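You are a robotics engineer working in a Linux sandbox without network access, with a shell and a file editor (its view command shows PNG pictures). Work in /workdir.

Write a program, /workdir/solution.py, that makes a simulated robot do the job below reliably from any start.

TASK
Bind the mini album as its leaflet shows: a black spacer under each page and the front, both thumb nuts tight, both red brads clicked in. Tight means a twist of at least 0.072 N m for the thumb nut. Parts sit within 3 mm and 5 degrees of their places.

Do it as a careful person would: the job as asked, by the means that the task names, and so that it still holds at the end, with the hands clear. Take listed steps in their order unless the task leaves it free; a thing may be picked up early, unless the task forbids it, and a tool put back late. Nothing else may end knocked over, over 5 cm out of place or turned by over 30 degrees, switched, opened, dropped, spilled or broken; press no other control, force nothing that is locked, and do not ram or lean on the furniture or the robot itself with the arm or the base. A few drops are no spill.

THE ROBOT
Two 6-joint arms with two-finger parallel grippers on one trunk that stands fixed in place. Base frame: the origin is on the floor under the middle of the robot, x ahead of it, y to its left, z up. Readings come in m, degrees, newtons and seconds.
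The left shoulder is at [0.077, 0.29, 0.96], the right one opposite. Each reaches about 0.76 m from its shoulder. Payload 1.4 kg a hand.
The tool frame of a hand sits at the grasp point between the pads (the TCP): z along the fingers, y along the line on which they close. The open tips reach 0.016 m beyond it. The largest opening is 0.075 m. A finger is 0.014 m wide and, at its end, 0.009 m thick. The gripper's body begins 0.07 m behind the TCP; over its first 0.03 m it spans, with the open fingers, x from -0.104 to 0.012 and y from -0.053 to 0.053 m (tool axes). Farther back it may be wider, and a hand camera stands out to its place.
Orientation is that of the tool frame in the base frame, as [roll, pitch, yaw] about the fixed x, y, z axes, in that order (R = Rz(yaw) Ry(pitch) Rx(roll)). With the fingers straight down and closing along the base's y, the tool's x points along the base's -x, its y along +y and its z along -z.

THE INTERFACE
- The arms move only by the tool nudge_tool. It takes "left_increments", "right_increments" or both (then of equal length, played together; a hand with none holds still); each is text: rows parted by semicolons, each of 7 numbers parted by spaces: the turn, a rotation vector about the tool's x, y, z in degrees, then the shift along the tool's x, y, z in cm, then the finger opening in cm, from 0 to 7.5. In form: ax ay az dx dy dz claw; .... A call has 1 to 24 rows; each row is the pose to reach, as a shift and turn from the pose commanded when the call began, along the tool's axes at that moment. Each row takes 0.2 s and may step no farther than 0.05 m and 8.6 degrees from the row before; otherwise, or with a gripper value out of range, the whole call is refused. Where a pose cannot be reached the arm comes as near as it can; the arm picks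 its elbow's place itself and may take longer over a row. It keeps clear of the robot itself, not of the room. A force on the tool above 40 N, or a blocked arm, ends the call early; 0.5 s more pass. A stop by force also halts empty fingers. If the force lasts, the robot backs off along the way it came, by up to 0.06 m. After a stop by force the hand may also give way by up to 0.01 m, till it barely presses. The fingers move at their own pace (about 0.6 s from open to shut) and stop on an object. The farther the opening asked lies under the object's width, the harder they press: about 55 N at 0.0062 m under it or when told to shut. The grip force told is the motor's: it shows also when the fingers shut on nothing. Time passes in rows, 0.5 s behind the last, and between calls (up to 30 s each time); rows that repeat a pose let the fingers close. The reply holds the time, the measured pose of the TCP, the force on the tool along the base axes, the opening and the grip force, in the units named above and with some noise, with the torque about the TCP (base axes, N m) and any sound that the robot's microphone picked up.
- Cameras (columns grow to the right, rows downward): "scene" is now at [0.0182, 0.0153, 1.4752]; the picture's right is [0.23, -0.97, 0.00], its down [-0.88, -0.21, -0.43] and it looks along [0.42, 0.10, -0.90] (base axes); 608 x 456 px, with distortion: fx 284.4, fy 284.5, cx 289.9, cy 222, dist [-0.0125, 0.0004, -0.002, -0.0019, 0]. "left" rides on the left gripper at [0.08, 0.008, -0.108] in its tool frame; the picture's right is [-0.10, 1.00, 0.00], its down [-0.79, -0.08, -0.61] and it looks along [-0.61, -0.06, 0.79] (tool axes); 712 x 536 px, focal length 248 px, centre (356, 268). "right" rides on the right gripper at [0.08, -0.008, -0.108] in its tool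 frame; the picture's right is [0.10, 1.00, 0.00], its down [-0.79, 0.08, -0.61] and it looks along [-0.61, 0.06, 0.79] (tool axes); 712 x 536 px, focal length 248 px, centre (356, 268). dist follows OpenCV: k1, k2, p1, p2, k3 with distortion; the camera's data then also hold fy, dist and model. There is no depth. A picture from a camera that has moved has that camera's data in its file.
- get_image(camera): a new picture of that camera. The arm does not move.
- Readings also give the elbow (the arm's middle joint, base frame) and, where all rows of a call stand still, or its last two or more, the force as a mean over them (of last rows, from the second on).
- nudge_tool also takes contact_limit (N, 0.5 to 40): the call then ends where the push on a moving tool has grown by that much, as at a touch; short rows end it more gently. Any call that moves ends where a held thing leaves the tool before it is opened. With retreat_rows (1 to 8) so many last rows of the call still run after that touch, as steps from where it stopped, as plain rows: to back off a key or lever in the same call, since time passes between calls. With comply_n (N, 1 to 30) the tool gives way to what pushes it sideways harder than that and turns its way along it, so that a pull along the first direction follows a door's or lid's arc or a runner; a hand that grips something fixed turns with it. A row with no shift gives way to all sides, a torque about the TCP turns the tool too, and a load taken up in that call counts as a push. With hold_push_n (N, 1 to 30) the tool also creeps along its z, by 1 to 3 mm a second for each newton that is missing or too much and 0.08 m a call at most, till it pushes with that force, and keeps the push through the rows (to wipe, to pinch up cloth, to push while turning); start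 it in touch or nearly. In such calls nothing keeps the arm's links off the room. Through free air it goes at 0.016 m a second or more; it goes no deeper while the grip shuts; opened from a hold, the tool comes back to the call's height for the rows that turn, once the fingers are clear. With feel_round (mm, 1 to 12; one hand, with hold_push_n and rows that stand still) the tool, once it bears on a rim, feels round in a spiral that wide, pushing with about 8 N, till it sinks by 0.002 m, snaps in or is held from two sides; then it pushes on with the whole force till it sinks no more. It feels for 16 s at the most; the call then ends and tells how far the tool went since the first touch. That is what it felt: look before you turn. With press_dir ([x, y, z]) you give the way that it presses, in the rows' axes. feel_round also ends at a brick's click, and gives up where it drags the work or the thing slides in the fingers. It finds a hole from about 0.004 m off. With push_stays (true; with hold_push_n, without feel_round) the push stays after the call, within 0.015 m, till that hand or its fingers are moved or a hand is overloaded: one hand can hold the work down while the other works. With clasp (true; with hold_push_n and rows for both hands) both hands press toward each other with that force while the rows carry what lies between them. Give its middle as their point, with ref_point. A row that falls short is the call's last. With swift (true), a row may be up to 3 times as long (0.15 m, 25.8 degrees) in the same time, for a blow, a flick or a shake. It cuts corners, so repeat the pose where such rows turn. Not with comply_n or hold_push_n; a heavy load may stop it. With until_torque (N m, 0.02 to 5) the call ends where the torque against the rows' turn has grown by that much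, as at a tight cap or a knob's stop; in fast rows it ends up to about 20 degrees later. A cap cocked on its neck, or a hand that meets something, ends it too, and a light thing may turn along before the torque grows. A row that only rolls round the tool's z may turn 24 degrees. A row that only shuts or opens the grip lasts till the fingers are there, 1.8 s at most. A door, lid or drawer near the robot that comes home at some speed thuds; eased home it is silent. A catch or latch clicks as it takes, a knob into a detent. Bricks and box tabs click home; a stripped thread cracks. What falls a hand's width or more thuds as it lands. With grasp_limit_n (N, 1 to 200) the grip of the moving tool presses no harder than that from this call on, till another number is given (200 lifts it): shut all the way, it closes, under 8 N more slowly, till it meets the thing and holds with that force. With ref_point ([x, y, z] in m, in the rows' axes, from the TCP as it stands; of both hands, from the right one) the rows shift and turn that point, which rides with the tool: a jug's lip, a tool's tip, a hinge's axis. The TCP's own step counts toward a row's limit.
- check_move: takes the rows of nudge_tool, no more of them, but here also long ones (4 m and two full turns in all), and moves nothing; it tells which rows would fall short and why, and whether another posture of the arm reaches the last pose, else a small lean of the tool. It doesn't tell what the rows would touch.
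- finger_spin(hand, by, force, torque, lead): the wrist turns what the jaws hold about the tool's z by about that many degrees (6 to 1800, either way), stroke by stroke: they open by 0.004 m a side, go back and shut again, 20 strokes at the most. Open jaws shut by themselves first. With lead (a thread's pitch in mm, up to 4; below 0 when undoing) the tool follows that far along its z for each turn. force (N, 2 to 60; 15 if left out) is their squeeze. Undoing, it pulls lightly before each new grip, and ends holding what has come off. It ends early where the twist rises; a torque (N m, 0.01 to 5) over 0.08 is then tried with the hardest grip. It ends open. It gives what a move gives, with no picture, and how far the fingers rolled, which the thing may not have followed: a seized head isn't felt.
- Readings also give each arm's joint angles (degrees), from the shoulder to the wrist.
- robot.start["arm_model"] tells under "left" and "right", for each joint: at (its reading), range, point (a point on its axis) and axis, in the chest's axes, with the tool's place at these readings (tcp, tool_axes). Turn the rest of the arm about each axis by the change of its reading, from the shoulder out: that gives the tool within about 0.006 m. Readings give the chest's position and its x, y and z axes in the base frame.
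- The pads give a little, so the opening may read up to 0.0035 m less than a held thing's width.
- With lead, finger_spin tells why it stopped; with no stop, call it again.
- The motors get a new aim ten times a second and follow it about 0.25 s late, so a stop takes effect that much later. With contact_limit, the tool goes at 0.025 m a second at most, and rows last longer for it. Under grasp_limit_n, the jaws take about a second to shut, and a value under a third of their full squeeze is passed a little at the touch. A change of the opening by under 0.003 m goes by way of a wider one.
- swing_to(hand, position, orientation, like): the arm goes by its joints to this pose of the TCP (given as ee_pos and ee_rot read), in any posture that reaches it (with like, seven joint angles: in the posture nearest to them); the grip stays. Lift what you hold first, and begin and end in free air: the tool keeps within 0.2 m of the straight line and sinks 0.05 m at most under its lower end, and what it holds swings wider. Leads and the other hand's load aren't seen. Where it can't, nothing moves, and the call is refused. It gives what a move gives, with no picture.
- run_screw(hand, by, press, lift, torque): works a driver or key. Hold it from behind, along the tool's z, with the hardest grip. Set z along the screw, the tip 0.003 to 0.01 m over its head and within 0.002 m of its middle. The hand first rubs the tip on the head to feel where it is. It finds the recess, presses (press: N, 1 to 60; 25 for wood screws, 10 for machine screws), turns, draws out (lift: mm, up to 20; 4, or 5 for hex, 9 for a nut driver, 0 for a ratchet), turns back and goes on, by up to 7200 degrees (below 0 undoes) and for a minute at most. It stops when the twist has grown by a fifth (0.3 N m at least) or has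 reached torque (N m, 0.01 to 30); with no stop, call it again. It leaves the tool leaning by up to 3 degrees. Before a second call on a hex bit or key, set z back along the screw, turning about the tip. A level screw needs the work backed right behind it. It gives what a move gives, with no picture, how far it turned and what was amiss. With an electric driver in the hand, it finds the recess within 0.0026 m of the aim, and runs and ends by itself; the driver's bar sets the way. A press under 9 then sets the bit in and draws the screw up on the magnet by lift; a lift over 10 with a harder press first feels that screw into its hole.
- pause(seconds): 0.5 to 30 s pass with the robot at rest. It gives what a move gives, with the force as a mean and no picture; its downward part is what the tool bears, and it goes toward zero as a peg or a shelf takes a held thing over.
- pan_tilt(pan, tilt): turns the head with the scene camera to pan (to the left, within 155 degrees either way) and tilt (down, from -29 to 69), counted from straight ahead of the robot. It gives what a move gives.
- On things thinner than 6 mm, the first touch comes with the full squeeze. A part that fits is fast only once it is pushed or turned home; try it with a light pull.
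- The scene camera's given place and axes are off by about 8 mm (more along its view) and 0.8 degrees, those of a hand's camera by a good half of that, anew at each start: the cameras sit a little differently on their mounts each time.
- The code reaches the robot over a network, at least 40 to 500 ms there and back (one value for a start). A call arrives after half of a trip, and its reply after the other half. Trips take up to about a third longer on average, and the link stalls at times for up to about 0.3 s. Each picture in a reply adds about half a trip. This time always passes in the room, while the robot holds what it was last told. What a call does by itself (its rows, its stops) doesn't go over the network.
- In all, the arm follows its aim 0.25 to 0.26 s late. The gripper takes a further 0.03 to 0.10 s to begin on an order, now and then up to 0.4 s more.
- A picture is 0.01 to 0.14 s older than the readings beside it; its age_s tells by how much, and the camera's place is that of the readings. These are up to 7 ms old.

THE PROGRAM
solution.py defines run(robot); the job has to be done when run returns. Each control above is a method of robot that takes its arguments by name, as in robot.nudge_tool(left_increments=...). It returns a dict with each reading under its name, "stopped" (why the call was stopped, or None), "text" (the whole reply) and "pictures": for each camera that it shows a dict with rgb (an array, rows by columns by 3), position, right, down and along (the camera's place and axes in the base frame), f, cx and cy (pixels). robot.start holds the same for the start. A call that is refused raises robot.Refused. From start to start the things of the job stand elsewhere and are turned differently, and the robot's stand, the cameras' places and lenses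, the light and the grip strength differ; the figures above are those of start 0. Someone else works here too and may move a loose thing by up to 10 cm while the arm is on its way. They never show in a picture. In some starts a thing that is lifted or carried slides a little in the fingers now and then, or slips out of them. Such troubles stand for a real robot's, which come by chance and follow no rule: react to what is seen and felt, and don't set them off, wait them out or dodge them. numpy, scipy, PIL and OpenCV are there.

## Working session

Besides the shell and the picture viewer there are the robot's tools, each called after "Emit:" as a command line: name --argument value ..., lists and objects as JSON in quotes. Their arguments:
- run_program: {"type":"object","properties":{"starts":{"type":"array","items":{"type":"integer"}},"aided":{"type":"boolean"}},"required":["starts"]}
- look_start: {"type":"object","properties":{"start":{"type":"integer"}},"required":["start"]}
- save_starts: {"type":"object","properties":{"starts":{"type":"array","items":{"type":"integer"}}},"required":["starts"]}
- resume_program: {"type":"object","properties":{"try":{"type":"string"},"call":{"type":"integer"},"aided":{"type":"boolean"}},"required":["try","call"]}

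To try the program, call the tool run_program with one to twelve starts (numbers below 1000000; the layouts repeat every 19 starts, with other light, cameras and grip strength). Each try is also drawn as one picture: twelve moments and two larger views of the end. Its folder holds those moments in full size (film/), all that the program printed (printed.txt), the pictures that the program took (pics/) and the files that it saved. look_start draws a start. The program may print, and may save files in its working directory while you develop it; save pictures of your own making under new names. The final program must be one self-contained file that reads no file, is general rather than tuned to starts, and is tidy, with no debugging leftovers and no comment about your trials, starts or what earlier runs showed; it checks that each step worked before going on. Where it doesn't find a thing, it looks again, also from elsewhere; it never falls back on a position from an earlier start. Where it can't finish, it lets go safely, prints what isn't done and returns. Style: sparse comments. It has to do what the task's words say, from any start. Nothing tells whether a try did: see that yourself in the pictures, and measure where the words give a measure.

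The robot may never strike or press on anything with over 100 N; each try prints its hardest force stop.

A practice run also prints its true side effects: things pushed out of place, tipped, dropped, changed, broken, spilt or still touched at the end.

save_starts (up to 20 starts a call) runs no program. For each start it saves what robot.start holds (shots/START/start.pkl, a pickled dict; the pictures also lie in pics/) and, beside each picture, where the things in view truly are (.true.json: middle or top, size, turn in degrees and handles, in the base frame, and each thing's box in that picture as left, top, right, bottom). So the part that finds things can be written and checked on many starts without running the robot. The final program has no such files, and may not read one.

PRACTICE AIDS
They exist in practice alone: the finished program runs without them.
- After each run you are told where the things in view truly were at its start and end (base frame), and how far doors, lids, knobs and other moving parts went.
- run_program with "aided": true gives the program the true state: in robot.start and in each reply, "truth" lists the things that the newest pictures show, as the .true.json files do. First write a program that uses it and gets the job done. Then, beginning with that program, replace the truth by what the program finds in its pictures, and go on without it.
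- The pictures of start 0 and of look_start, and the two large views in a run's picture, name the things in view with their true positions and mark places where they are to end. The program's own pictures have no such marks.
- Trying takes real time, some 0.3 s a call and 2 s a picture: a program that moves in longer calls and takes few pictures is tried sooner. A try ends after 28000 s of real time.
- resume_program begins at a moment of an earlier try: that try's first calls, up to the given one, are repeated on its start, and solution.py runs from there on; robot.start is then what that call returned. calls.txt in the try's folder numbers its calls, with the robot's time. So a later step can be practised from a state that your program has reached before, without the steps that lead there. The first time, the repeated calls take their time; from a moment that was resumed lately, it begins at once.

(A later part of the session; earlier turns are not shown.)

```bash
cd /workdir && cat src/a_geom.py src/b_vision.py
```

```text
"""Binds the mini album: spacers, pages and front onto the posts, then the thumb nuts and the brads."""
import re
from collections import namedtuple
from contextlib import suppress
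from functools import lru_cache
from itertools import product

import cv2
import numpy as np
from scipy.ndimage import uniform_filter1d
from scipy.spatial.transform import Rotation

MM = 1e-3
DEG = np.pi / 180
norm = np.linalg.norm
inv = np.linalg.inv
ALL_ROUND = np.arange(0, 360, 6) * DEG


class Trouble(Exception):
    """A step did not work out."""


# ---------------------------------------------------------------- poses (4 x 4)

def pose(p=(0, 0, 0), turn=(0, 0, 0)):
    T = np.eye(4)
    T[:3, :3] = cv2.Rodrigues(np.asarray(turn, float))[0]
    T[:3, 3] = p
    return T


def level(p, yaw):
    return pose(p, (0, 0, yaw))


def apply(T, points):
    return np.asarray(points, float) @ T[:3, :3].T + T[:3, 3]


def turn_of(T):
    sine = np.array([T[2, 1] - T[1, 2], T[0, 2] - T[2, 0], T[1, 0] - T[0, 1]]) / 2
    cosine = (T[0, 0] + T[1, 1] + T[2, 2] - 1) / 2
    if cosine < -.9:
        return Rotation.from_matrix(T[:3, :3]).as_rotvec()
    return sine / np.sinc(np.arctan2(norm(sine), cosine) / np.pi)


def twist(T):
    return np.r_[T[:3, 3], turn_of(T)]


def yaw_of(T):
    return np.arctan2(T[1, 0], T[0, 0])


def lean_of(T):
    return np.arccos(np.clip(T[2, 2], -1, 1))


def wrap(angle):
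    return (angle + np.pi) % (2 * np.pi) - np.pi


def moved(T, shift):
    T = T.copy()
    T[:3, 3] += shift
    return T


def above(T, height):
    return moved(T, (0, 0, height))


def apart(A, B):
    return norm((A - B)[:2, 3])


def between(A, B, count):
    """Even steps from A up to B."""
    way = twist(inv(A) @ B)
    return [A @ pose(t * way[:3], t * way[3:]) for t in np.arange(1, count + 1) / count]


def hand_pose(p, heading, tilt=0.0):
    """Fingers down and leaning toward the heading, with the camera behind them."""
    return level(p, heading) @ pose(turn=(0, np.pi - tilt, 0))


def spread(xy, z, lean, yaw):
    return np.array([xy * MM, xy * MM, z * MM, lean * DEG, lean * DEG, yaw * DEG])


HALF_TURN = level((0, 0, 0), np.pi)
FLIPS = (np.eye(4), HALF_TURN)


# ---------------------------------------------------------------- the parts (mm; z = 0 is the top face)

COLOURS = dict(
    table=(1, 1, 1), blue=(.63, 1, 1.25), green=(.28, .6, .51), red=(1.25, .32, .28), cream=(1.65, 1.53, 1.31),
    black=(.26, .245, .275), label=(1.5, 1.5, 1.42), kraft=(1.25, .98, .62), walnut=(.88, .66, .51),
    pine=(1.15, .9, .64), brass=(.95, .72, .27), photo=(1.05, 1.13, 1.05), hole=(.15, .14, .13))

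# A convex solid or flat mark. Its outline is sought where `colour` ends (side 1) or where `around` ends (side -1).
Shape = namedtuple('Shape', 'points colour side around weight')


def shape(points, colour, side=1, around=None, weight=1.0):
    return Shape(np.asarray(points, float) * MM, colour, side, around, weight)


def placed(shapes, T, weight=1.0):
    return [s._replace(points=apply(T, s.points), weight=s.weight * weight) for s in shapes]


def box(x0, x1, y0, y1, z0, z1, bevel=0.0):
    flat = [(x, y) for x in (x0, x1) for y in (y0 + bevel, y1 - bevel)]
    flat += [(x, y) for x in (x0 + bevel, x1 - bevel) for y in (y0, y1)] if bevel else []
    return [(x, y, z) for x, y in flat for z in {z0, z1}]


def lathe(x, y, profile):
    angles = np.arange(24) * np.pi / 12
    return [(x + r * np.cos(a), y + r * np.sin(a), z) for r, z in profile for a in angles]


HALF_LENGTH, HALF_WIDTH, HOLE_X, HOLE_Y = 62.45, 29.0, 40.0, 20.5
BRAD_X, BRAD_Y = 49.0, -13.0
CARD, STRIP, COVER = 2.0, 4.0, 3.0
PANEL, PANEL_LENGTH, PANEL_WIDTH, PANEL_Y = 3.7, 67.7, 33.85, -7.975
POST, HOLDER_DEPTH = 39.3, 14.3
BLOCK, BLOCK_X, BRAD_HEIGHT, PIN = 10.0, 25.0, 9.8, 5.0
TIP = 16.0


def holes(x, y, radius, around):
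    return [shape(lathe(s * x, y, [(radius, 0)]), 'hole', -1, around, 2.0) for s in (-1, 1)]


def plate(half_length, half_width, thickness, colour):
    """The whole plate and its top face, since the edges of both show."""
    return [shape(box(-half_length, half_length, -half_width, half_width, z, 0), colour) for z in (-thickness, 0)]


def panel(colour):
    x, y = PANEL_LENGTH / 2, PANEL_WIDTH / 2
    return shape(box(-x, x, PANEL_Y - y, PANEL_Y + y, 0, PANEL), 'photo', -1, colour, 0.5)


def page_model(colour):
    return [*plate(HALF_LENGTH, HALF_WIDTH, CARD, colour), *holes(HOLE_X, HOLE_Y, 3, colour), panel(colour)]


def front_model():
    return [*plate(HALF_LENGTH, 28.85, COVER, 'black'),
            shape(box(-HALF_LENGTH, HALF_LENGTH, 11.3, 28.85, 0, 0), 'green'),
            shape(box(-35.2, 35.2, -23.25, 5.05, 0, 0, 2.7), 'label'),
            *holes(HOLE_X, 20.4, 2.95, 'green'), *holes(BRAD_X, BRAD_Y, 2.2, 'black')]


def spacer_model():
    return [*plate(62.2, 7.9, STRIP, 'black'), *holes(HOLE_X, 0, 3, 'black')]


def posts(foot):
    profile = [(2.25, foot), (2.5, POST - 1.6), (1.2, POST)]
    return [shape(lathe(s * HOLE_X, HOLE_Y, profile), 'brass', weight=2.0) for s in (-1, 1)]


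def back_model():
    layers = ((1.8, -3.05), (.55, -3.6), (0, -4.85), (0, 1.3 - HOLDER_DEPTH), (1.3, -HOLDER_DEPTH))
    holder = [p for i, z in layers for p in box(i - 77.5, 77.5 - i, i - 44, 44 - i, z, z, 1.4 - .6 * i)]
    return [shape(holder, 'walnut', 1, 'table'),
            shape(box(-HALF_LENGTH, HALF_LENGTH, -HALF_WIDTH, HALF_WIDTH, 0, 0), 'kraft'), panel('kraft')]


def nut_model():
    return [shape(lathe(0, 0, [(9, 0), (9, 10.8), (5.4, 13.3)]), 'brass')]


def brad_model():
    return [shape(lathe(0, 0, [(7.1, 0), (7.1, 8), (4.6, BRAD_HEIGHT)]), 'red')]


def block_model(brads):
    pegs = [s for x in (-BLOCK_X, BLOCK_X)[:brads] for s in placed(brad_model(), pose((x * MM, 0, 0)))]
    return plate(40, 15, BLOCK, 'pine') + pegs


def gripper_model(width):
    """Fingers and body in the tool frame; only the fingertips are true enough to measure by."""
    tip = box(-5.9, 5.9, 0, 2.65, TIP, TIP) + box(-27.2, 6.2, 0, 7.2, -11, -11)
    root = box(-26, 7, 0, 8, -9, -9) + box(-55, -55, 0, 20, -60, -47) + box(2, 12, 0, 27, -68, -58) + [(2, 31, -50)]
    fingers = [shape((np.array(part) + (0, width / 2 / MM + .2, 0)) * (1, s, 1), 'black', side)
               for part, side in ((tip, 1), (root, 0)) for s in (-1, 1)]
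    return fingers + [shape(box(-104, 14, -53, 53, -100, -70), 'black', 0)]


# ---------------------------------------------------------------- pictures

def tone(rgb):
    """Brightness and two hues, scaled so that a distance of 1 is a usual scatter of one material."""
    g = np.log(np.asarray(rgb, np.float32) + .15)
    hue = g[..., ::2] - g[..., 1:2]
    hue /= np.sqrt(1 + (hue ** 2).sum(-1, keepdims=True) / .36)
    return np.concatenate([g.mean(-1, keepdims=True) / .3, hue / .11], -1)


TONES = {name: tone(rgb) for name, rgb in COLOURS.items()}


def fill_hull(mask, pixels, grow=0):
    hull = cv2.convexHull(np.round(np.clip(pixels, -2000, 2000) * 8).astype(np.int32))
    cv2.fillConvexPoly(mask, hull, 1, shift=3)
    if grow:
        cv2.polylines(mask, [hull], True, 1, 2 * grow, shift=3)


def camera_of(picture):
    axes = np.array([picture['right'], picture['down'], picture['along']], float).T
    return pose(picture['position'], Rotation.from_matrix(axes).as_rotvec())


class View:
    """A picture with its camera's pose, in colours relative to the grey of the table."""

    def __init__(self, picture, camera):
        self.picture = picture
        self.raw = np.asarray(picture['rgb'], np.float32)
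        self.camera, self.link = camera, None
        self.f = np.array([picture['f'], picture.get('fy', picture['f'])])
        self.centre = np.array([picture['cx'], picture['cy']], float)
        self.dist = picture.get('dist')
        self.hidden = np.zeros(self.raw.shape[:2], np.uint8)
        self.grey = np.full(3, 120, np.float32)
        self.rgb = self.raw / self.grey

    def pixels(self, points):
        """Pixels of points given in the camera's frame."""
        q = points[..., :2] / np.maximum(points[..., 2:], 1e-3)
        if self.dist is not None:
            k1, k2, p1, p2, k3 = self.dist
            x, y = np.moveaxis(np.clip(q, -2.5, 2.5), -1, 0)
            r = x * x + y * y
            q = np.stack([x * k + 2 * p1 * x * y + p2 * (r + 2 * x * x),
                          y * k + 2 * p2 * x * y + p1 * (r + 2 * y * y)], -1)
        return q * self.f + self.centre

    def project(self, points):
        return self.pixels(apply(inv(self.camera), points))

    def sample(self, pixels):
        """Colours at a grid of pixels, and whether they can be seen."""
        u = np.asarray(pixels, np.float32)
        rgb = cv2.remap(self.rgb, u, None, cv2.INTER_CUBIC, borderMode=cv2.BORDER_REPLICATE)
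        return np.maximum(rgb, 0), cv2.remap(self.hidden, u, None, cv2.INTER_NEAREST, borderValue=1) == 0

    def hide(self, shapes, T, grow=2):
        for s in shapes:
            fill_hull(self.hidden, self.project(apply(T, s.points)), grow)

    def plan(self, centre, radius, step):
        """The level plane through centre as seen from above: colours, visibility and points."""
        ticks = np.arange(-int(radius / step), int(radius / step) + 1) * step
        x, y = np.meshgrid(ticks, ticks)
        points = np.dstack([x, y, 0 * x]) + centre
        return (*self.sample(self.project(points)), points)

    def balance(self, centre, radius, usual=None):
        """Takes the commonest grey round a place for the table's; not one far from the usual, if that is known."""
        self.grey = self.grey if usual is None else usual
        self.rgb = self.raw / self.grey
        rgb, seen, _ = self.plan(centre, radius, radius / 50)
        rgb = rgb[seen]
        t = tone(rgb)
        least, most, tinge = (.45, 9, 2.2) if usual is None else (.7, 1.35, .7)
        grey = (abs(t[:, 1:]).max(1) < tinge) & (rgb.mean(1) > least) & (rgb.mean(1) < most)
        if grey.sum() > 100:
            rgb, t = rgb[grey], t[grey] * (1.5, 2.5, 2.5)
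            seeds = t[::max(len(t) // 150, 1)]
            near = ((t[None] - seeds[:, None]) ** 2).sum(-1) < 1
            self.grey = self.grey * np.median(rgb[near[near.sum(1).argmax()]], axis=0)
            self.rgb = self.raw / self.grey
        return self


# ---------------------------------------------------------------- finding and measuring

Fit = namedtuple('Fit', 'T info score seen')


def outline(view, shapes, T):
    """Points on the visible outlines (in the model's frame), with their outward normals in the picture."""
    covered = view.hidden.copy()
    found = []
    for s in reversed(shapes):
        u = view.pixels(apply(T, s.points))
        a = cv2.convexHull(u.astype(np.float32), returnPoints=False).ravel()
        if s.side and len(a) > 2:
            b = np.roll(a, -1)
            length = norm(u[b] - u[a], axis=1) + 1e-9
            ends = np.r_[0, np.cumsum(length)]
            at = np.linspace(0, ends[-1], int(np.clip(ends[-1] / 2.5, 14, 400)), endpoint=False)
            k = np.searchsorted(ends, at, 'right') - 1
            part = ((at - ends[k]) / length[k])[:, None]
            points = s.points[a[k]] * (1 - part) + s.points[b[k]] * part
            along = ((u[b] - u[a]) / length[:, None])[k]
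            normals = along[:, ::-1] * (1, -1)
            normals *= np.sign((normals * (u[a[k]] - u.mean(0))).sum(1))[:, None] * s.side
            v = view.pixels(apply(T, points)).astype(np.float32)
            free = cv2.remap(covered, v[None], None, cv2.INTER_NEAREST, borderValue=1)[0] == 0
            found.append((s, points[free], normals[free]))
        fill_hull(covered, u, 1)
    return found


def trace(view, s, pixels, normals, reach):
    """How far along each normal the shape's edge lies, and how sure that is."""
    steps = np.arange(-reach - 2, reach + 2.1, .5)
    rgb, seen = view.sample(pixels[:, None] + steps[:, None] * normals[:, None])
    rgb = uniform_filter1d(rgb, 3, axis=0, mode='nearest') if len(rgb) > 30 else rgb
    slope = norm(rgb[:, 5:-3] - rgb[:, 3:-5], axis=-1)
    inside, outside = tone(rgb[:, :-8]), tone(rgb[:, 8:])
    own = TONES[s.colour if s.side > 0 else s.around]
    own = (own + np.median(inside[:, :len(steps) // 2 - 4].reshape(-1, 3), axis=0)) / 2
    like = [1 / (1 + (((t - own) * (.7, 1, 1)) ** 2).sum(-1) / 3) for t in (inside, outside)]
    strength = np.minimum(slope / (rgb[:, 4:-4].mean(-1) + .2), .35) + .1 * slope
    alone = s.side > 0 and s.around is not None
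    score = strength * like[0] * np.clip((4 if alone else 2) * (like[0] - like[1]) + (not alone), .05, 1.5)
    score *= np.exp(-(steps[4:-4] / reach) ** 2) * seen[:, :-8] * seen[:, 8:]
    peak = (slope[:, 1:-1] >= slope[:, :-2]) & (slope[:, 1:-1] >= slope[:, 2:])
    score = score[:, 1:-1] * peak
    row, k = np.arange(len(rgb)), score.argmax(1)
    a, b, c = slope[row, k], slope[row, k + 1], slope[row, k + 2]
    offset = steps[k + 5] + .25 * (a - c) / np.minimum(a - 2 * b + c, -1e-6)
    return offset, np.clip((score[row, k] - .03) / .15, 0, 1)


def fit(view, shapes, start, sigma, reaches=(5, 4, 3, 2, 1.5)):
    """Moves a model from `start` (give or take sigma, along its own axes) onto the edges in the picture."""
    base = inv(view.camera) @ start
    x = np.zeros(6)
    info, score, seen = np.zeros((6, 6)), 0.0, 0
    for reach in reaches:
        T = base @ pose(x[:3], x[3:])
        rows = []
        for s, points, normals in outline(view, shapes, T):
            if len(points) > 2:
                u = view.pixels(apply(T, points))
                offset, sure = trace(view, s, u, normals, reach)
                rows.append(np.c_[points, normals, offset, sure, np.full(len(u), s.weight)])
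        if not rows:
            break
        points, normals, offset, sure, weight = np.split(np.vstack(rows), [3, 5, 6, 7], axis=1)
        offset, sure, weight = offset.ravel(), sure.ravel(), weight.ravel()
        u = view.pixels(apply(T, points))
        J = np.stack([((view.pixels(apply(T @ pose(d[:3], d[3:]), points)) - u) * normals).sum(1)
                      for d in np.eye(6) * 1e-5], 1) / 1e-5
        step = np.zeros(6)
        for width in (1.5 * reach, reach, max(.7 * reach, 1.3), max(.5 * reach, 1.3)):
            miss = offset - J @ step
            w = sure * weight * np.maximum(1 - (miss / width) ** 2, 0) ** 2
            info = J.T @ (J * w[:, None])
            step = np.linalg.solve(info + np.diag(sigma ** -2.0), J.T @ (w * offset) - x / sigma ** 2)
        x = twist(pose(x[:3], x[3:]) @ pose(step[:3], step[3:]))
        score, seen = np.average((sure > .3) & (abs(miss) < 1), weights=weight), len(u)
    return Fit(start @ pose(x[:3], x[3:]), info, score, seen)


def paint(shapes, yaw, step, n):
    """A model's top view, 2n + 1 cells wide: a mask for each of its colours, and one for what borders on them."""
    top = np.full((2 * n + 1, 2 * n + 1), -1)
    for k, s in enumerate(shapes):
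        mask = np.zeros(top.shape, np.uint8)
        fill_hull(mask, apply(level((0, 0, 0), yaw), s.points)[:, :2] / step + n)
        top[mask > 0] = k
    names = sorted({s.colour for s in shapes if s.side > 0})
    masks = {name: np.isin(top, [k for k, s in enumerate(shapes) if s.colour == name]) for name in names}
    body = sum(masks.values()).astype(np.uint8)
    return masks, cv2.dilate(body, np.ones((5, 5), np.uint8)) - body


def search(view, shapes, centre, radius, yaws, count=1, step=2 * MM, apart=20 * MM):
    """Level poses near centre at which the model's top view matches the picture, best first."""
    size = max(norm(s.points[:, :2], axis=1).max() for s in shapes) + 6 * MM
    rgb, seen, points = view.plan(centre, radius + size, step)
    tones = tone(rgb)
    likeness = {name: np.where(seen, 1 / (1 + (((tones - TONES[name]) * (.8, 1, 1)) ** 2).sum(-1) / 4) - .4, 0).astype(np.float32)
                for name in {s.colour for s in shapes if s.side > 0}}
    best, best_yaw = np.full(seen.shape, -9.0), np.zeros(seen.shape)
    for yaw in yaws:
        masks, rim = paint(shapes, yaw, step, int(size / step))
        whole = sum(np.sqrt(mask.sum()) for mask in masks.values())
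        total = 0
        for name, mask in masks.items():
            kernel = mask / np.sqrt(max(mask.sum(), 1)) / whole - .4 * rim / rim.sum() * (name == shapes[0].colour)
            total = total + cv2.filter2D(likeness[name], -1, kernel.astype(np.float32), borderType=cv2.BORDER_CONSTANT)
        best_yaw[total > best] = yaw
        best = np.maximum(best, total)
    best[norm(points - centre, axis=-1) > radius] = -9
    found = []
    for _ in range(count):
        k = np.unravel_index(best.argmax(), best.shape)
        found.append((best[k], level(points[k], best_yaw[k])))
        best[norm(points - points[k], axis=-1) < apart] = -9
    return found


def agreement(view, shapes, T):
    """The share of its area in which the picture bears out a model's colour, for the worst of its colours."""
    n = int(max(norm(s.points[:, :2], axis=1).max() for s in shapes) / MM) + 1
    shares = [1.0]
    for name, mask in paint(shapes, 0, MM, n)[0].items():
        y, x = np.nonzero(cv2.erode(mask.astype(np.uint8), np.ones((5, 5), np.uint8)))
        height = max(s.points[:, 2].max() for s in shapes if s.colour == name)
        rgb, seen = view.sample(view.project(apply(T, np.c_[(x - n) * MM, (y - n) * MM, 0 * x + .7 * height]))[None])
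        shares.append(np.mean(norm((tone(rgb[seen]) - TONES[name]) * (.5, 1, 1), axis=-1) < 1.8) if seen.any() else 0)
    return min(shares)


def hue(rgb):
    rgb = np.asarray(rgb) + .04
    return np.log(rgb[..., ::2] / rgb[..., 1:2])


def lock_on(view, shapes, T, shifts):
    """The shifted pose at which a small coloured thing covers most of its hue, and the share that it covers."""
    points = apply(T, shapes[0].points)
    mask = np.zeros_like(view.hidden)
    fill_hull(mask, view.project(points))
    inside = np.argwhere(mask)[:, ::-1]
    if len(inside) < 12:
        return T, 0.0
    inside = inside[np.linspace(0, len(inside) - 1, min(len(inside), 400)).astype(int)]
    moves = view.project(points.mean(0) + shifts) - view.project(points.mean(0))
    rgb, seen = view.sample(inside + moves[:, None])
    own = hue(COLOURS[shapes[0].colour])
    along, across = np.moveaxis(hue(rgb) @ np.c_[own, own[::-1] * (1, -1)] / (own @ own), -1, 0)
    like = np.clip((along - .4) / .3, 0, 1) * np.clip((.75 - abs(across)) / .3, 0, 1)
    k = ((like - .5) * seen).sum(1).argmax()
    return moved(T, shifts[k]), (like * seen)[k].sum() / max(seen[k].sum(), len(inside) / 4)


def sideways(radius):
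    ticks = np.linspace(-radius, radius, 19)
    return np.array([(x, y, 0) for x in ticks for y in ticks])


def upward(least, most):
    return np.outer(np.arange(least, most, .25 * MM), (0, 0, 1))


def gauge(view, shapes, T):
    """Measures a small thing's direction, and its distance by its size; also gives the share that has its hue."""
    middle = apply(T, shapes[0].points).mean(0)
    along = middle - view.camera[:3, 3]
    right = np.cross(view.camera[:3, 1], along)
    axes = np.c_[right, np.cross(along, right), along]
    frame = pose(middle)
    frame[:3, :3] = axes / norm(axes, axis=0)
    guess, share = lock_on(view, shapes, T, sideways(6 * MM) @ frame[:3, :3].T)
    starts = [moved(frame, (guess - T)[:3, 3]) @ pose((0, 0, depth * MM)) for depth in (0, -9, 9)]
    fits = [fit(view, placed(shapes, inv(frame) @ T), start, spread(2, 8, .2, .1), (3, 3, 2, 1.5, 1.5)) for start in starts]
    best = best_of(fits)
    place = np.mean([f.T[:3, 3] for f in fits if f.score > best.score - .06], axis=0)
    return best._replace(T=moved(T, place - middle)), share


def table_round(view, shapes, T):
    """Near 1 where bare table shows round a thing, as it does not round a picture of it."""
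    way = np.c_[np.cos(ALL_ROUND), np.sin(ALL_ROUND), 0 * ALL_ROUND]
    ring = way / abs(way).max(1)[:, None] * (np.ptp(shapes[0].points, axis=0) / 2 + 14 * MM)
    rgb, seen = view.sample(view.project(apply(T, ring))[None])
    grey = norm((tone(rgb[seen]) - TONES['table']) * (.7, 1, 1), axis=-1) < .8
    return np.clip((grey.sum() + 1) / (seen.sum() + 1) / .4, .15, 1)


def spot(view, shapes, centre, radius, count, on_table):
    """Places where a thing may lie, each with its merit."""
    size = np.ptp(shapes[0].points, axis=0)
    lift = shapes[0].points[:, 2].max() / 2
    yaws, step = (np.arange(0, 360, 9) * DEG, 3 * MM) if size[0] > 1.5 * size[1] else ([0], 2 * MM)
    matches = search(view, shapes, centre + (0, 0, lift), radius, yaws, 8 * count, step, 34 * MM)
    matches = [(score * (table_round(view, shapes, T) if on_table else 1), T) for score, T in matches]
    places = []
    for score, T in sorted(matches, key=lambda match: -match[0])[:count]:
        found = fit(view, shapes, moved(T, (0, 0, -lift)), spread(5, 2, .3, 5), (5, 4, 3, 2, 1.5))
        places.append((score * found.score * (.15 + agreement(view, shapes, found.T)), found.T))
    return places


def measure(view, shapes, guess, radius=0.0, turn=12):
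    """A fit from the guess, or from the best match within radius and so many degrees of it."""
    if radius:
        yaws = yaw_of(guess) + np.arange(-turn, turn + 1, 4) * DEG
        guess = search(view, shapes, guess[:3, 3], radius, yaws)[0][1] @ inv(level(guess[:3, 3], yaw_of(guess))) @ guess
        guess = fit(view, shapes, guess, spread(6, 8, 3, 4), (12, 10, 8, 6, 4, 3)).T
    return fit(view, shapes, guess, spread(3, 3, 1.5, 2), (7, 5, 4, 3, 2, 1.5))


def settle(view, shapes, found):
    """Tries a fit again from close by, since it may have caught on an edge next to the right one."""
    for shift in np.vstack([np.diag([3.5, 3.5, 5]), -np.diag([3.5, 3.5, 5])])[[0, 3, 1, 4, 2, 5]] * MM:
        if .4 < found.score < .95:
            other = fit(view, shapes, found.T @ pose(shift), spread(3, 3, 1.5, 2), (4, 3, 2, 1.5))
            found = other if other.score > found.score + .03 and other.seen > .85 * found.seen else found
    return found


def find_aslant(view, shapes, centre, radius):
    """Poses near centre of a flat thing that may lean on something, best first."""
    leans = np.array([(0, 0, 0), (14, 0, 0), (-14, 0, 0), (0, 14, 0), (0, -14, 0)]) * DEG
    places = []
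    for _, T in search(view, shapes, centre, radius, ALL_ROUND, 4, 3 * MM, 25 * MM):
        starts = [T @ flip @ pose(turn=lean) for flip in FLIPS for lean in leans]
        found = best_of(fit(view, shapes, start, spread(8, 12, 10, 6), (14, 11, 8, 6, 4, 3, 2)) for start in starts)
        found = settle(view, shapes, measure(view, shapes, found.T))
        places.append((found.score * agreement(view, shapes, found.T) * (found.seen > 100), found.T))
    return [T for merit, T in sorted(places, key=lambda place: -place[0]) if merit > .55]


def face_up(view, shapes, T):
    """Whether a page's raised picture shows; true of things that have none."""
    marks = [s for s in shapes if s.colour == 'photo']
    return not marks or fit(view, marks, T, spread(.5, .5, .5, .5), (2, 1.5)).score > .2


def best_of(fits):
    return max(fits, key=lambda f: f.score)
```

```bash
cd /workdir && cat src/c_motion.py
```

```text
# ---------------------------------------------------------------- the arms

JOINTS = [0, 1, 3, 4, 5, 6]
OPEN = .075
FRICTION = np.array([.17, .5, .24, .15, .24, .27]) * DEG     # how far each joint trails its aim
CREEP = np.array([.2, .19, .3, .3, .28, .35]) * DEG         # the travel over which that builds up
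STIFFNESS = np.array([80, 80, 80, 10, 10, 10])              # N m per radian
BENT = 26 * DEG                                             # with a straighter elbow the arm strays
PLAY = .14 * DEG                                            # how far the first link trails its motor
PLATE_EDGE, PLATE_TOP = .171, -.105                         # the mounting plate, in the chest's frame
CAMERA_BOX = np.array(box(62, 98, -26, 26, -126, -90)) * MM
# Errors of an arm's readings: joint zeros, sag, place of the base, seat of the gripper, and a passing rest.
PASSING = spread(.8, .8, .35, .2)
ERRORS = np.r_[[2 * DEG] * 9, [12 * MM] * 3, spread(1.5, 1.5, .6, .6), PASSING]


def slack_after(slack, change):
    """The joints' friction (-1 to 1) after a further turn."""
    way = np.sign(change)
    return way + (slack - way) * np.exp(-abs(change) / CREEP)


def motors_for(goal, link, motor):
    """The motors' angles that bring the links to `goal`, in spite of the first joint's play."""
    turn = goal[0] - link[0]
    return np.r_[goal[0] + PLAY * np.sign(turn) if abs(turn) > .035 * DEG else motor[0], goal[1:]]


@lru_cache(maxsize=None)
def hand_points(width):
    """Points all over the hand and its camera, in the tool frame."""
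    half = width / 2 / MM + 29
    solids = [s.points for s in gripper_model(width)] + [CAMERA_BOX, np.array(box(-72, 0, -half, half, -60, -29)) * MM]
    return np.vstack([(t * p[:, None] + (1 - t) * p).reshape(-1, 3) for p in solids for t in (.17, .33, .5)])


class Arm:
    """One arm with its camera. It learns its own errors, so that poses here are true ones."""

    def __init__(self, robot, side):
        self.robot, self.side = robot, side
        start = robot.start
        model = start['arm_model'][side]
        self.chest = pose(start['chest position'], Rotation.from_matrix(np.array(start['chest axes']).T).as_rotvec())
        axes = np.array(model['axis'], float)[JOINTS] @ self.chest[:3, :3].T
        self.axes = axes / norm(axes, axis=1)[:, None]
        self.points = apply(self.chest, np.array(model['point'])[JOINTS])
        self.screws = np.zeros((6, 4, 4))
        self.screws[:, :3, :3] = np.cross(np.eye(3), self.axes[:, None])
        self.screws[:, :3, 3] = np.cross(self.points, self.axes)
        self.zero = np.radians(model['at'])[JOINTS]
        self.low, self.high = np.radians(model['range'])[JOINTS].T
        self.home = self.chest @ pose(model['tcp'], Rotation.from_matrix(np.array(model['tool_axes']).T).as_rotvec())
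        self.errors, self.doubt = np.zeros(len(ERRORS)), np.diag(ERRORS ** 2)
        self.q, self.read = self.zero, self.home
        self.slack, self.lag, self.load = np.zeros(6), 0.0, np.zeros(6)
        self.claw = OPEN
        self.calibrated = self.parked = self.clicked = False
        self.held = self.grey = None
        self.sense(start)
        self.mount = inv(self.read) @ camera_of(start['pictures'][side])

    def chain(self, q):
        """The tool's pose at joint angles q, and its Jacobian."""
        angles = (q - self.zero)[:, None, None]
        frames = np.eye(4) + np.sin(angles) * self.screws + (1 - np.cos(angles)) * self.screws @ self.screws
        for k in range(1, 6):
            frames[k] = frames[k - 1] @ frames[k]
        T = frames[5] @ self.home
        axes = (frames[:, :3, :3] @ self.axes[..., None])[..., 0].T
        arms = T[:3, 3:] - (frames[:, :3, :3] @ self.points[..., None])[..., 0].T - frames[:, :3, 3].T
        return T, np.vstack([axes[[1, 2, 0]] * arms[[2, 0, 1]] - axes[[2, 0, 1]] * arms[[1, 2, 0]], axes])

    def nominal(self, q):
        return self.chain(q)[0]

    def actual(self, q, errors=None):
        e = self.errors if errors is None else errors
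        q = q + e[:6]
        q[1:4] += e[6:9] * self.chain(q)[1][2, 1:4]
        T = self.nominal(q) @ pose(e[12:15], e[15:18])
        T[:3, :3] = pose(turn=e[21:24])[:3, :3] @ T[:3, :3]
        return moved(T, e[9:12] + e[18:21])

    def link(self):
        return self.q - np.eye(6)[0] * PLAY * self.lag

    def tool(self):
        return self.actual(self.link())

    def solve(self, target, seed=None, model=None):
        """Joint angles for a pose of the tool, or None if it is out of reach."""
        model = model or self.actual
        q = self.guess(target) if seed is None else seed
        for _ in range(16):
            T = model(q)
            miss = np.r_[target[:3, 3] - T[:3, 3], turn_of(target @ T.T)]
            if norm(miss) < 3e-5:
                return q
            J = self.chain(q)[1]
            step = np.linalg.solve(J.T @ J + 1e-6 * np.eye(6), J.T @ miss)
            q = np.clip(q + step * min(1, .5 / abs(step).max()), self.low, self.high)
        return None

    def bearing(self, T):
        return np.arctan2(*(T[1::-1, 3] - self.points[0, 1::-1]))

    def guess(self, target):
        def bearings(T):
            return self.bearing(T), wrap(np.arctan2(-T[0, 1], T[1, 1]) - self.bearing(T))

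        q = np.array([0, 45, 85, 45, 90, 0]) * DEG
        change = np.subtract(bearings(target), bearings(self.nominal(q)))
        q[[0, 5]] += wrap(change) * np.sign(self.axes[[0, 5], 2])
        return np.clip(q, self.low, self.high)

    def ease(self, target, width=OPEN, clear=8 * MM):
        """How far (in degrees) a pose keeps from the joints' limits; negative if it cannot be taken."""
        q = self.solve(target)
        if q is None:
            return -1.0
        for T in (moved(target, -self.errors[9:12]), self.nominal(q)):
            x, _, z = apply(inv(self.chest) @ T, hand_points(width)).T
            if np.maximum(x - PLATE_EDGE, z - PLATE_TOP).min() < clear:
                return -1.0
        room = np.minimum(q - self.low, self.high - q) / DEG
        return min(room.min(), 2 * (q[2] - BENT) / DEG)

    def inward(self, T):
        return -np.array([np.cos(self.bearing(T)), np.sin(self.bearing(T)), 0])

    def drawn_in(self, target):
        """A far pose, drawn toward the shoulder by as much as it takes to keep the elbow bent."""
        far = norm((target[:3, 3] - self.points[0])[:2]) > .35
        for shift in np.arange(0, 60 * far, 4) * MM:
            T = moved(target, shift * self.inward(target))
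            q = self.solve(T)
            if q is not None and q[2] > BENT:
                return T
        return target

    def sense(self, reply):
        turn = Rotation.from_euler('xyz', reply[self.side + '_ee_rot'], degrees=True).as_rotvec()
        read = pose(reply[self.side + '_ee_pos'], turn)
        q = np.radians(reply[self.side + '_joint angles'])[JOINTS]
        finer = self.solve(read, q, self.nominal)
        q = q if finer is None or abs(finer - q).max() > .5 * DEG else finer
        way = twist(inv(self.read) @ read)
        self.forget(np.exp(-norm(way[:3]) / .08 - norm(way[3:]) / .5))
        self.lag = np.clip(self.lag + (q[0] - self.q[0]) / PLAY, -1, 1)
        self.slack = slack_after(self.slack, q - self.q)
        self.q, self.read, self.reply = q, read, reply
        self.width = reply[self.side + '_gripper_width']
        for word in re.findall('snap|click|pop', ' '.join(re.findall('heard:.*', reply['text']))):
            self.clicked = word != 'pop'

    def forget(self, keep):
        fade = np.r_[np.ones(18), np.full(6, keep)]
        fresh = np.r_[np.full(6, (.05 * DEG) ** 2 * (1 - keep)), np.zeros(12), PASSING ** 2 * (1.03 - keep ** 2)]
        self.errors = self.errors * fade
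        self.doubt = self.doubt * np.outer(fade, fade) + np.diag(fresh)

    def send(self, rows, **options):
        """Plays poses given in the tool's frame."""
        text = ';'.join(' '.join('%.4f' % v for v in (*turn_of(T) / DEG, *T[:3, 3] * 100, self.claw * 100)) for T in rows)
        try:
            self.sense(self.robot.nudge_tool(**{self.side + '_increments': text}, **options))
        except self.robot.Refused as refusal:
            raise Trouble('a move was refused: %s' % refusal)
        if self.reply['stopped']:
            self.load = np.zeros(6)
            raise Trouble('the %s arm was stopped: %s' % (self.side, self.reply['stopped']))

    def command(self):
        """The joints' present aim, from which the next rows count; under load it lies beyond what the tool touches."""
        return self.q + self.slack * FRICTION + self.load

    def bearing_down(self, q, force):
        """How far the joints' aim has to lie beyond q for a downward push."""
        return -force * self.chain(q)[1][2] / STIFFNESS

    def step(self, goal, pace, straight=True):
        """One call toward the link angles `goal`, making up for friction and play."""
        change = goal - self.link()
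        goal = motors_for(goal, self.link(), self.q)
        begin = self.command()
        aim = goal + slack_after(self.slack, goal - self.q) * FRICTION
        if norm(self.chain(self.q)[1][:3] @ change) < 2 * MM:
            aim -= .2 * (aim - begin + self.load)
        first, last = self.nominal(begin), self.nominal(aim)
        way = [self.nominal(begin + t * (aim - begin)) for t in np.linspace(0, 1, 9)]
        angle = max(norm(turn_of(inv(a) @ b)) for a, b in zip(way, way[1:])) * 8
        count = int(np.ceil(max(norm((last - first)[:3, 3]) / pace, angle / (7 * DEG), 1e-3)))
        speeds = np.r_[.5, np.ones(count - 1), .35, .15] if count > 1 or norm((last - first)[:3, 3]) > 3 * MM else np.ones(1)
        rows = []
        for t in (np.cumsum(speeds) / speeds.sum())[:24]:
            T = self.nominal(begin + t * (aim - begin))
            if straight:
                T[:3, 3] = first[:3, 3] + t * (last - first)[:3, 3]
            rows.append(inv(first) @ T)
        self.load = np.zeros(6)
        self.send(rows)

    def miss(self, target):
        off = twist(inv(target) @ self.tool())
        return max(norm(off[:3]), norm(off[3:]) * .05)

    def angles(self, target, seed=None):
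        goal = self.solve(target, seed)
        if goal is None:
            raise Trouble('a pose is out of reach')
        return goal

    def go(self, target, within=4 * MM, pace=35 * MM, tries=5, until=None):
        goal, short = self.angles(target), np.zeros(6)
        for _ in range(tries):
            self.step(goal, pace)
            if 'at its end' in self.reply['text']:
                self.step(goal, pace, straight=False)
            push = self.reply[self.side + '_wrist_force'][2]
            if push > 5.5:
                self.load = self.bearing_down(self.q, push)
            if push > 5.5 or (until() if until else self.miss(target) < within):
                break
            if 'out of reach' in self.reply['text'] and self.miss(target) > max(within, 6 * MM):
                raise Trouble('the %s arm falls short of a pose' % self.side)
            before, short = short, goal - self.link()
            first, second = (self.chain(self.q)[1][:3] @ np.c_[before, short]).T
            if norm(first) < 30 * MM and first @ second > (4 * MM) ** 2:
                self.load = before + short
                break

    def play(self, path, forces=0.0, **options):
        """Follows poses, one a row, bearing down with the given forces."""
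        first = self.nominal(self.command())
        link, motor, slack = self.link(), self.q, self.slack
        rows = []
        for k, (target, force) in enumerate(zip(path, np.broadcast_to(forces, len(path))), 1):
            link, before = self.angles(target, link), link
            motor, before = motors_for(link, before, motor), motor
            slack = slack_after(slack, motor - before)
            aim = motor + slack * FRICTION + self.bearing_down(motor, force) + max(1 - k / 3, 0) * self.load
            rows.append(inv(first) @ self.nominal(aim))
        self.send(rows, **options)
        self.load = aim - self.q - self.slack * FRICTION

    def press(self, target, force, rows=8):
        self.play(between(self.tool(), target, rows), np.linspace(0, force, rows))

    def feel(self, contact, sway, force, phase, ease_off):
        """Sinks to the pose where what is held catches, and bears down more and more while it sways two ways."""
        start = 2.5 * MM * ease_off
        path = between(self.tool(), above(contact, start), 3)
        for k in range(1, 22):
            swing = np.sin(phase + 2 * np.pi * k / np.array([5, 14])) @ sway * min(1, k / 2, (21 - k) / 2)
            path.append(above(moved(contact, swing), start * max(1 - k / 6, 0)))
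        self.play(path, force * np.clip((np.arange(24) - 8) / 14, 0 if ease_off else .25, 1))

    def relax(self):
        if norm(self.chain(self.q)[1][:3] @ self.load) > MM:
            self.step(self.link(), 8 * MM)

    def rise(self, height):
        """Up to a height, as far as the arm reaches."""
        for gap in np.arange(height - self.tool()[2, 3], 3 * MM, -5 * MM):
            target = self.drawn_in(above(self.tool(), gap))
            if self.solve(target) is not None:
                self.go(target, tries=1, pace=20 * MM)
                break

    def grip(self, width, force=None):
        self.claw = float(np.clip(width, 0, OPEN))
        aim = self.command()
        self.send([np.eye(4)] * 2, **({'grasp_limit_n': force} if force else {}))
        self.load += aim - self.command()

    def look(self, table):
        tool = self.tool()
        view = View(self.robot.get_image(camera=self.side)['pictures'][self.side], tool @ self.mount)
        view.link = self.link()
        view.hide(gripper_model(self.width), tool)
        return view.balance(np.r_[tool[:2, 3], table], .15, self.grey)

    def learn(self, view, found, known):
        """A thing known to be at `known` was found elsewhere: that is the arm's own error (a Kalman step)."""
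        relative = inv(view.camera) @ found.T
        noise = 5 * inv(found.info + np.diag(spread(50, 50, 30, 30) ** -2)) + np.diag(spread(.15, .25, .1, .05) ** 2)

        def offset(errors):
            return twist(inv(known) @ self.actual(view.link, errors) @ self.mount @ relative)

        errors = self.errors
        for again in range(3):
            here = offset(errors)
            H = np.stack([offset(errors + d) - here for d in np.eye(len(errors)) * 1e-5], 1) / 1e-5
            news = here + H @ (self.errors - errors)
            surprise = news @ np.linalg.solve(H @ self.doubt @ H.T + noise, news)
            if surprise > 25 and not again:
                self.doubt[18:, 18:] += np.diag(PASSING ** 2) * surprise / 12
            gain = self.doubt @ H.T @ inv(H @ self.doubt @ H.T + noise)
            errors = self.errors - gain @ news
        self.errors, self.doubt = errors, self.doubt - gain @ H @ self.doubt
        view.camera = self.actual(view.link) @ self.mount

    def seat_camera(self, views):
        """Finds the camera's true seat on the hand from the open fingers, which stand out in the mean of the views."""
        mean = View(dict(views[0].picture, rgb=np.mean([v.raw for v in views], axis=0)), self.mount)
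        fingers = placed(gripper_model(OPEN), inv(self.mount))
        starts = [self.mount @ pose(shift * MM) for shift in np.vstack([np.diag([7, 7, 12]), np.diag([-7, -7, -12])])]
        found = best_of(fit(mean, fingers, T, spread(5, 8, .4, .4), (14, 12, 10, 7, 5, 3, 2, 1.5)) for T in [self.mount] + starts)
        if found.score < .8:
            return False
        self.mount = self.mount @ inv(found.T) @ self.mount
        return True
```

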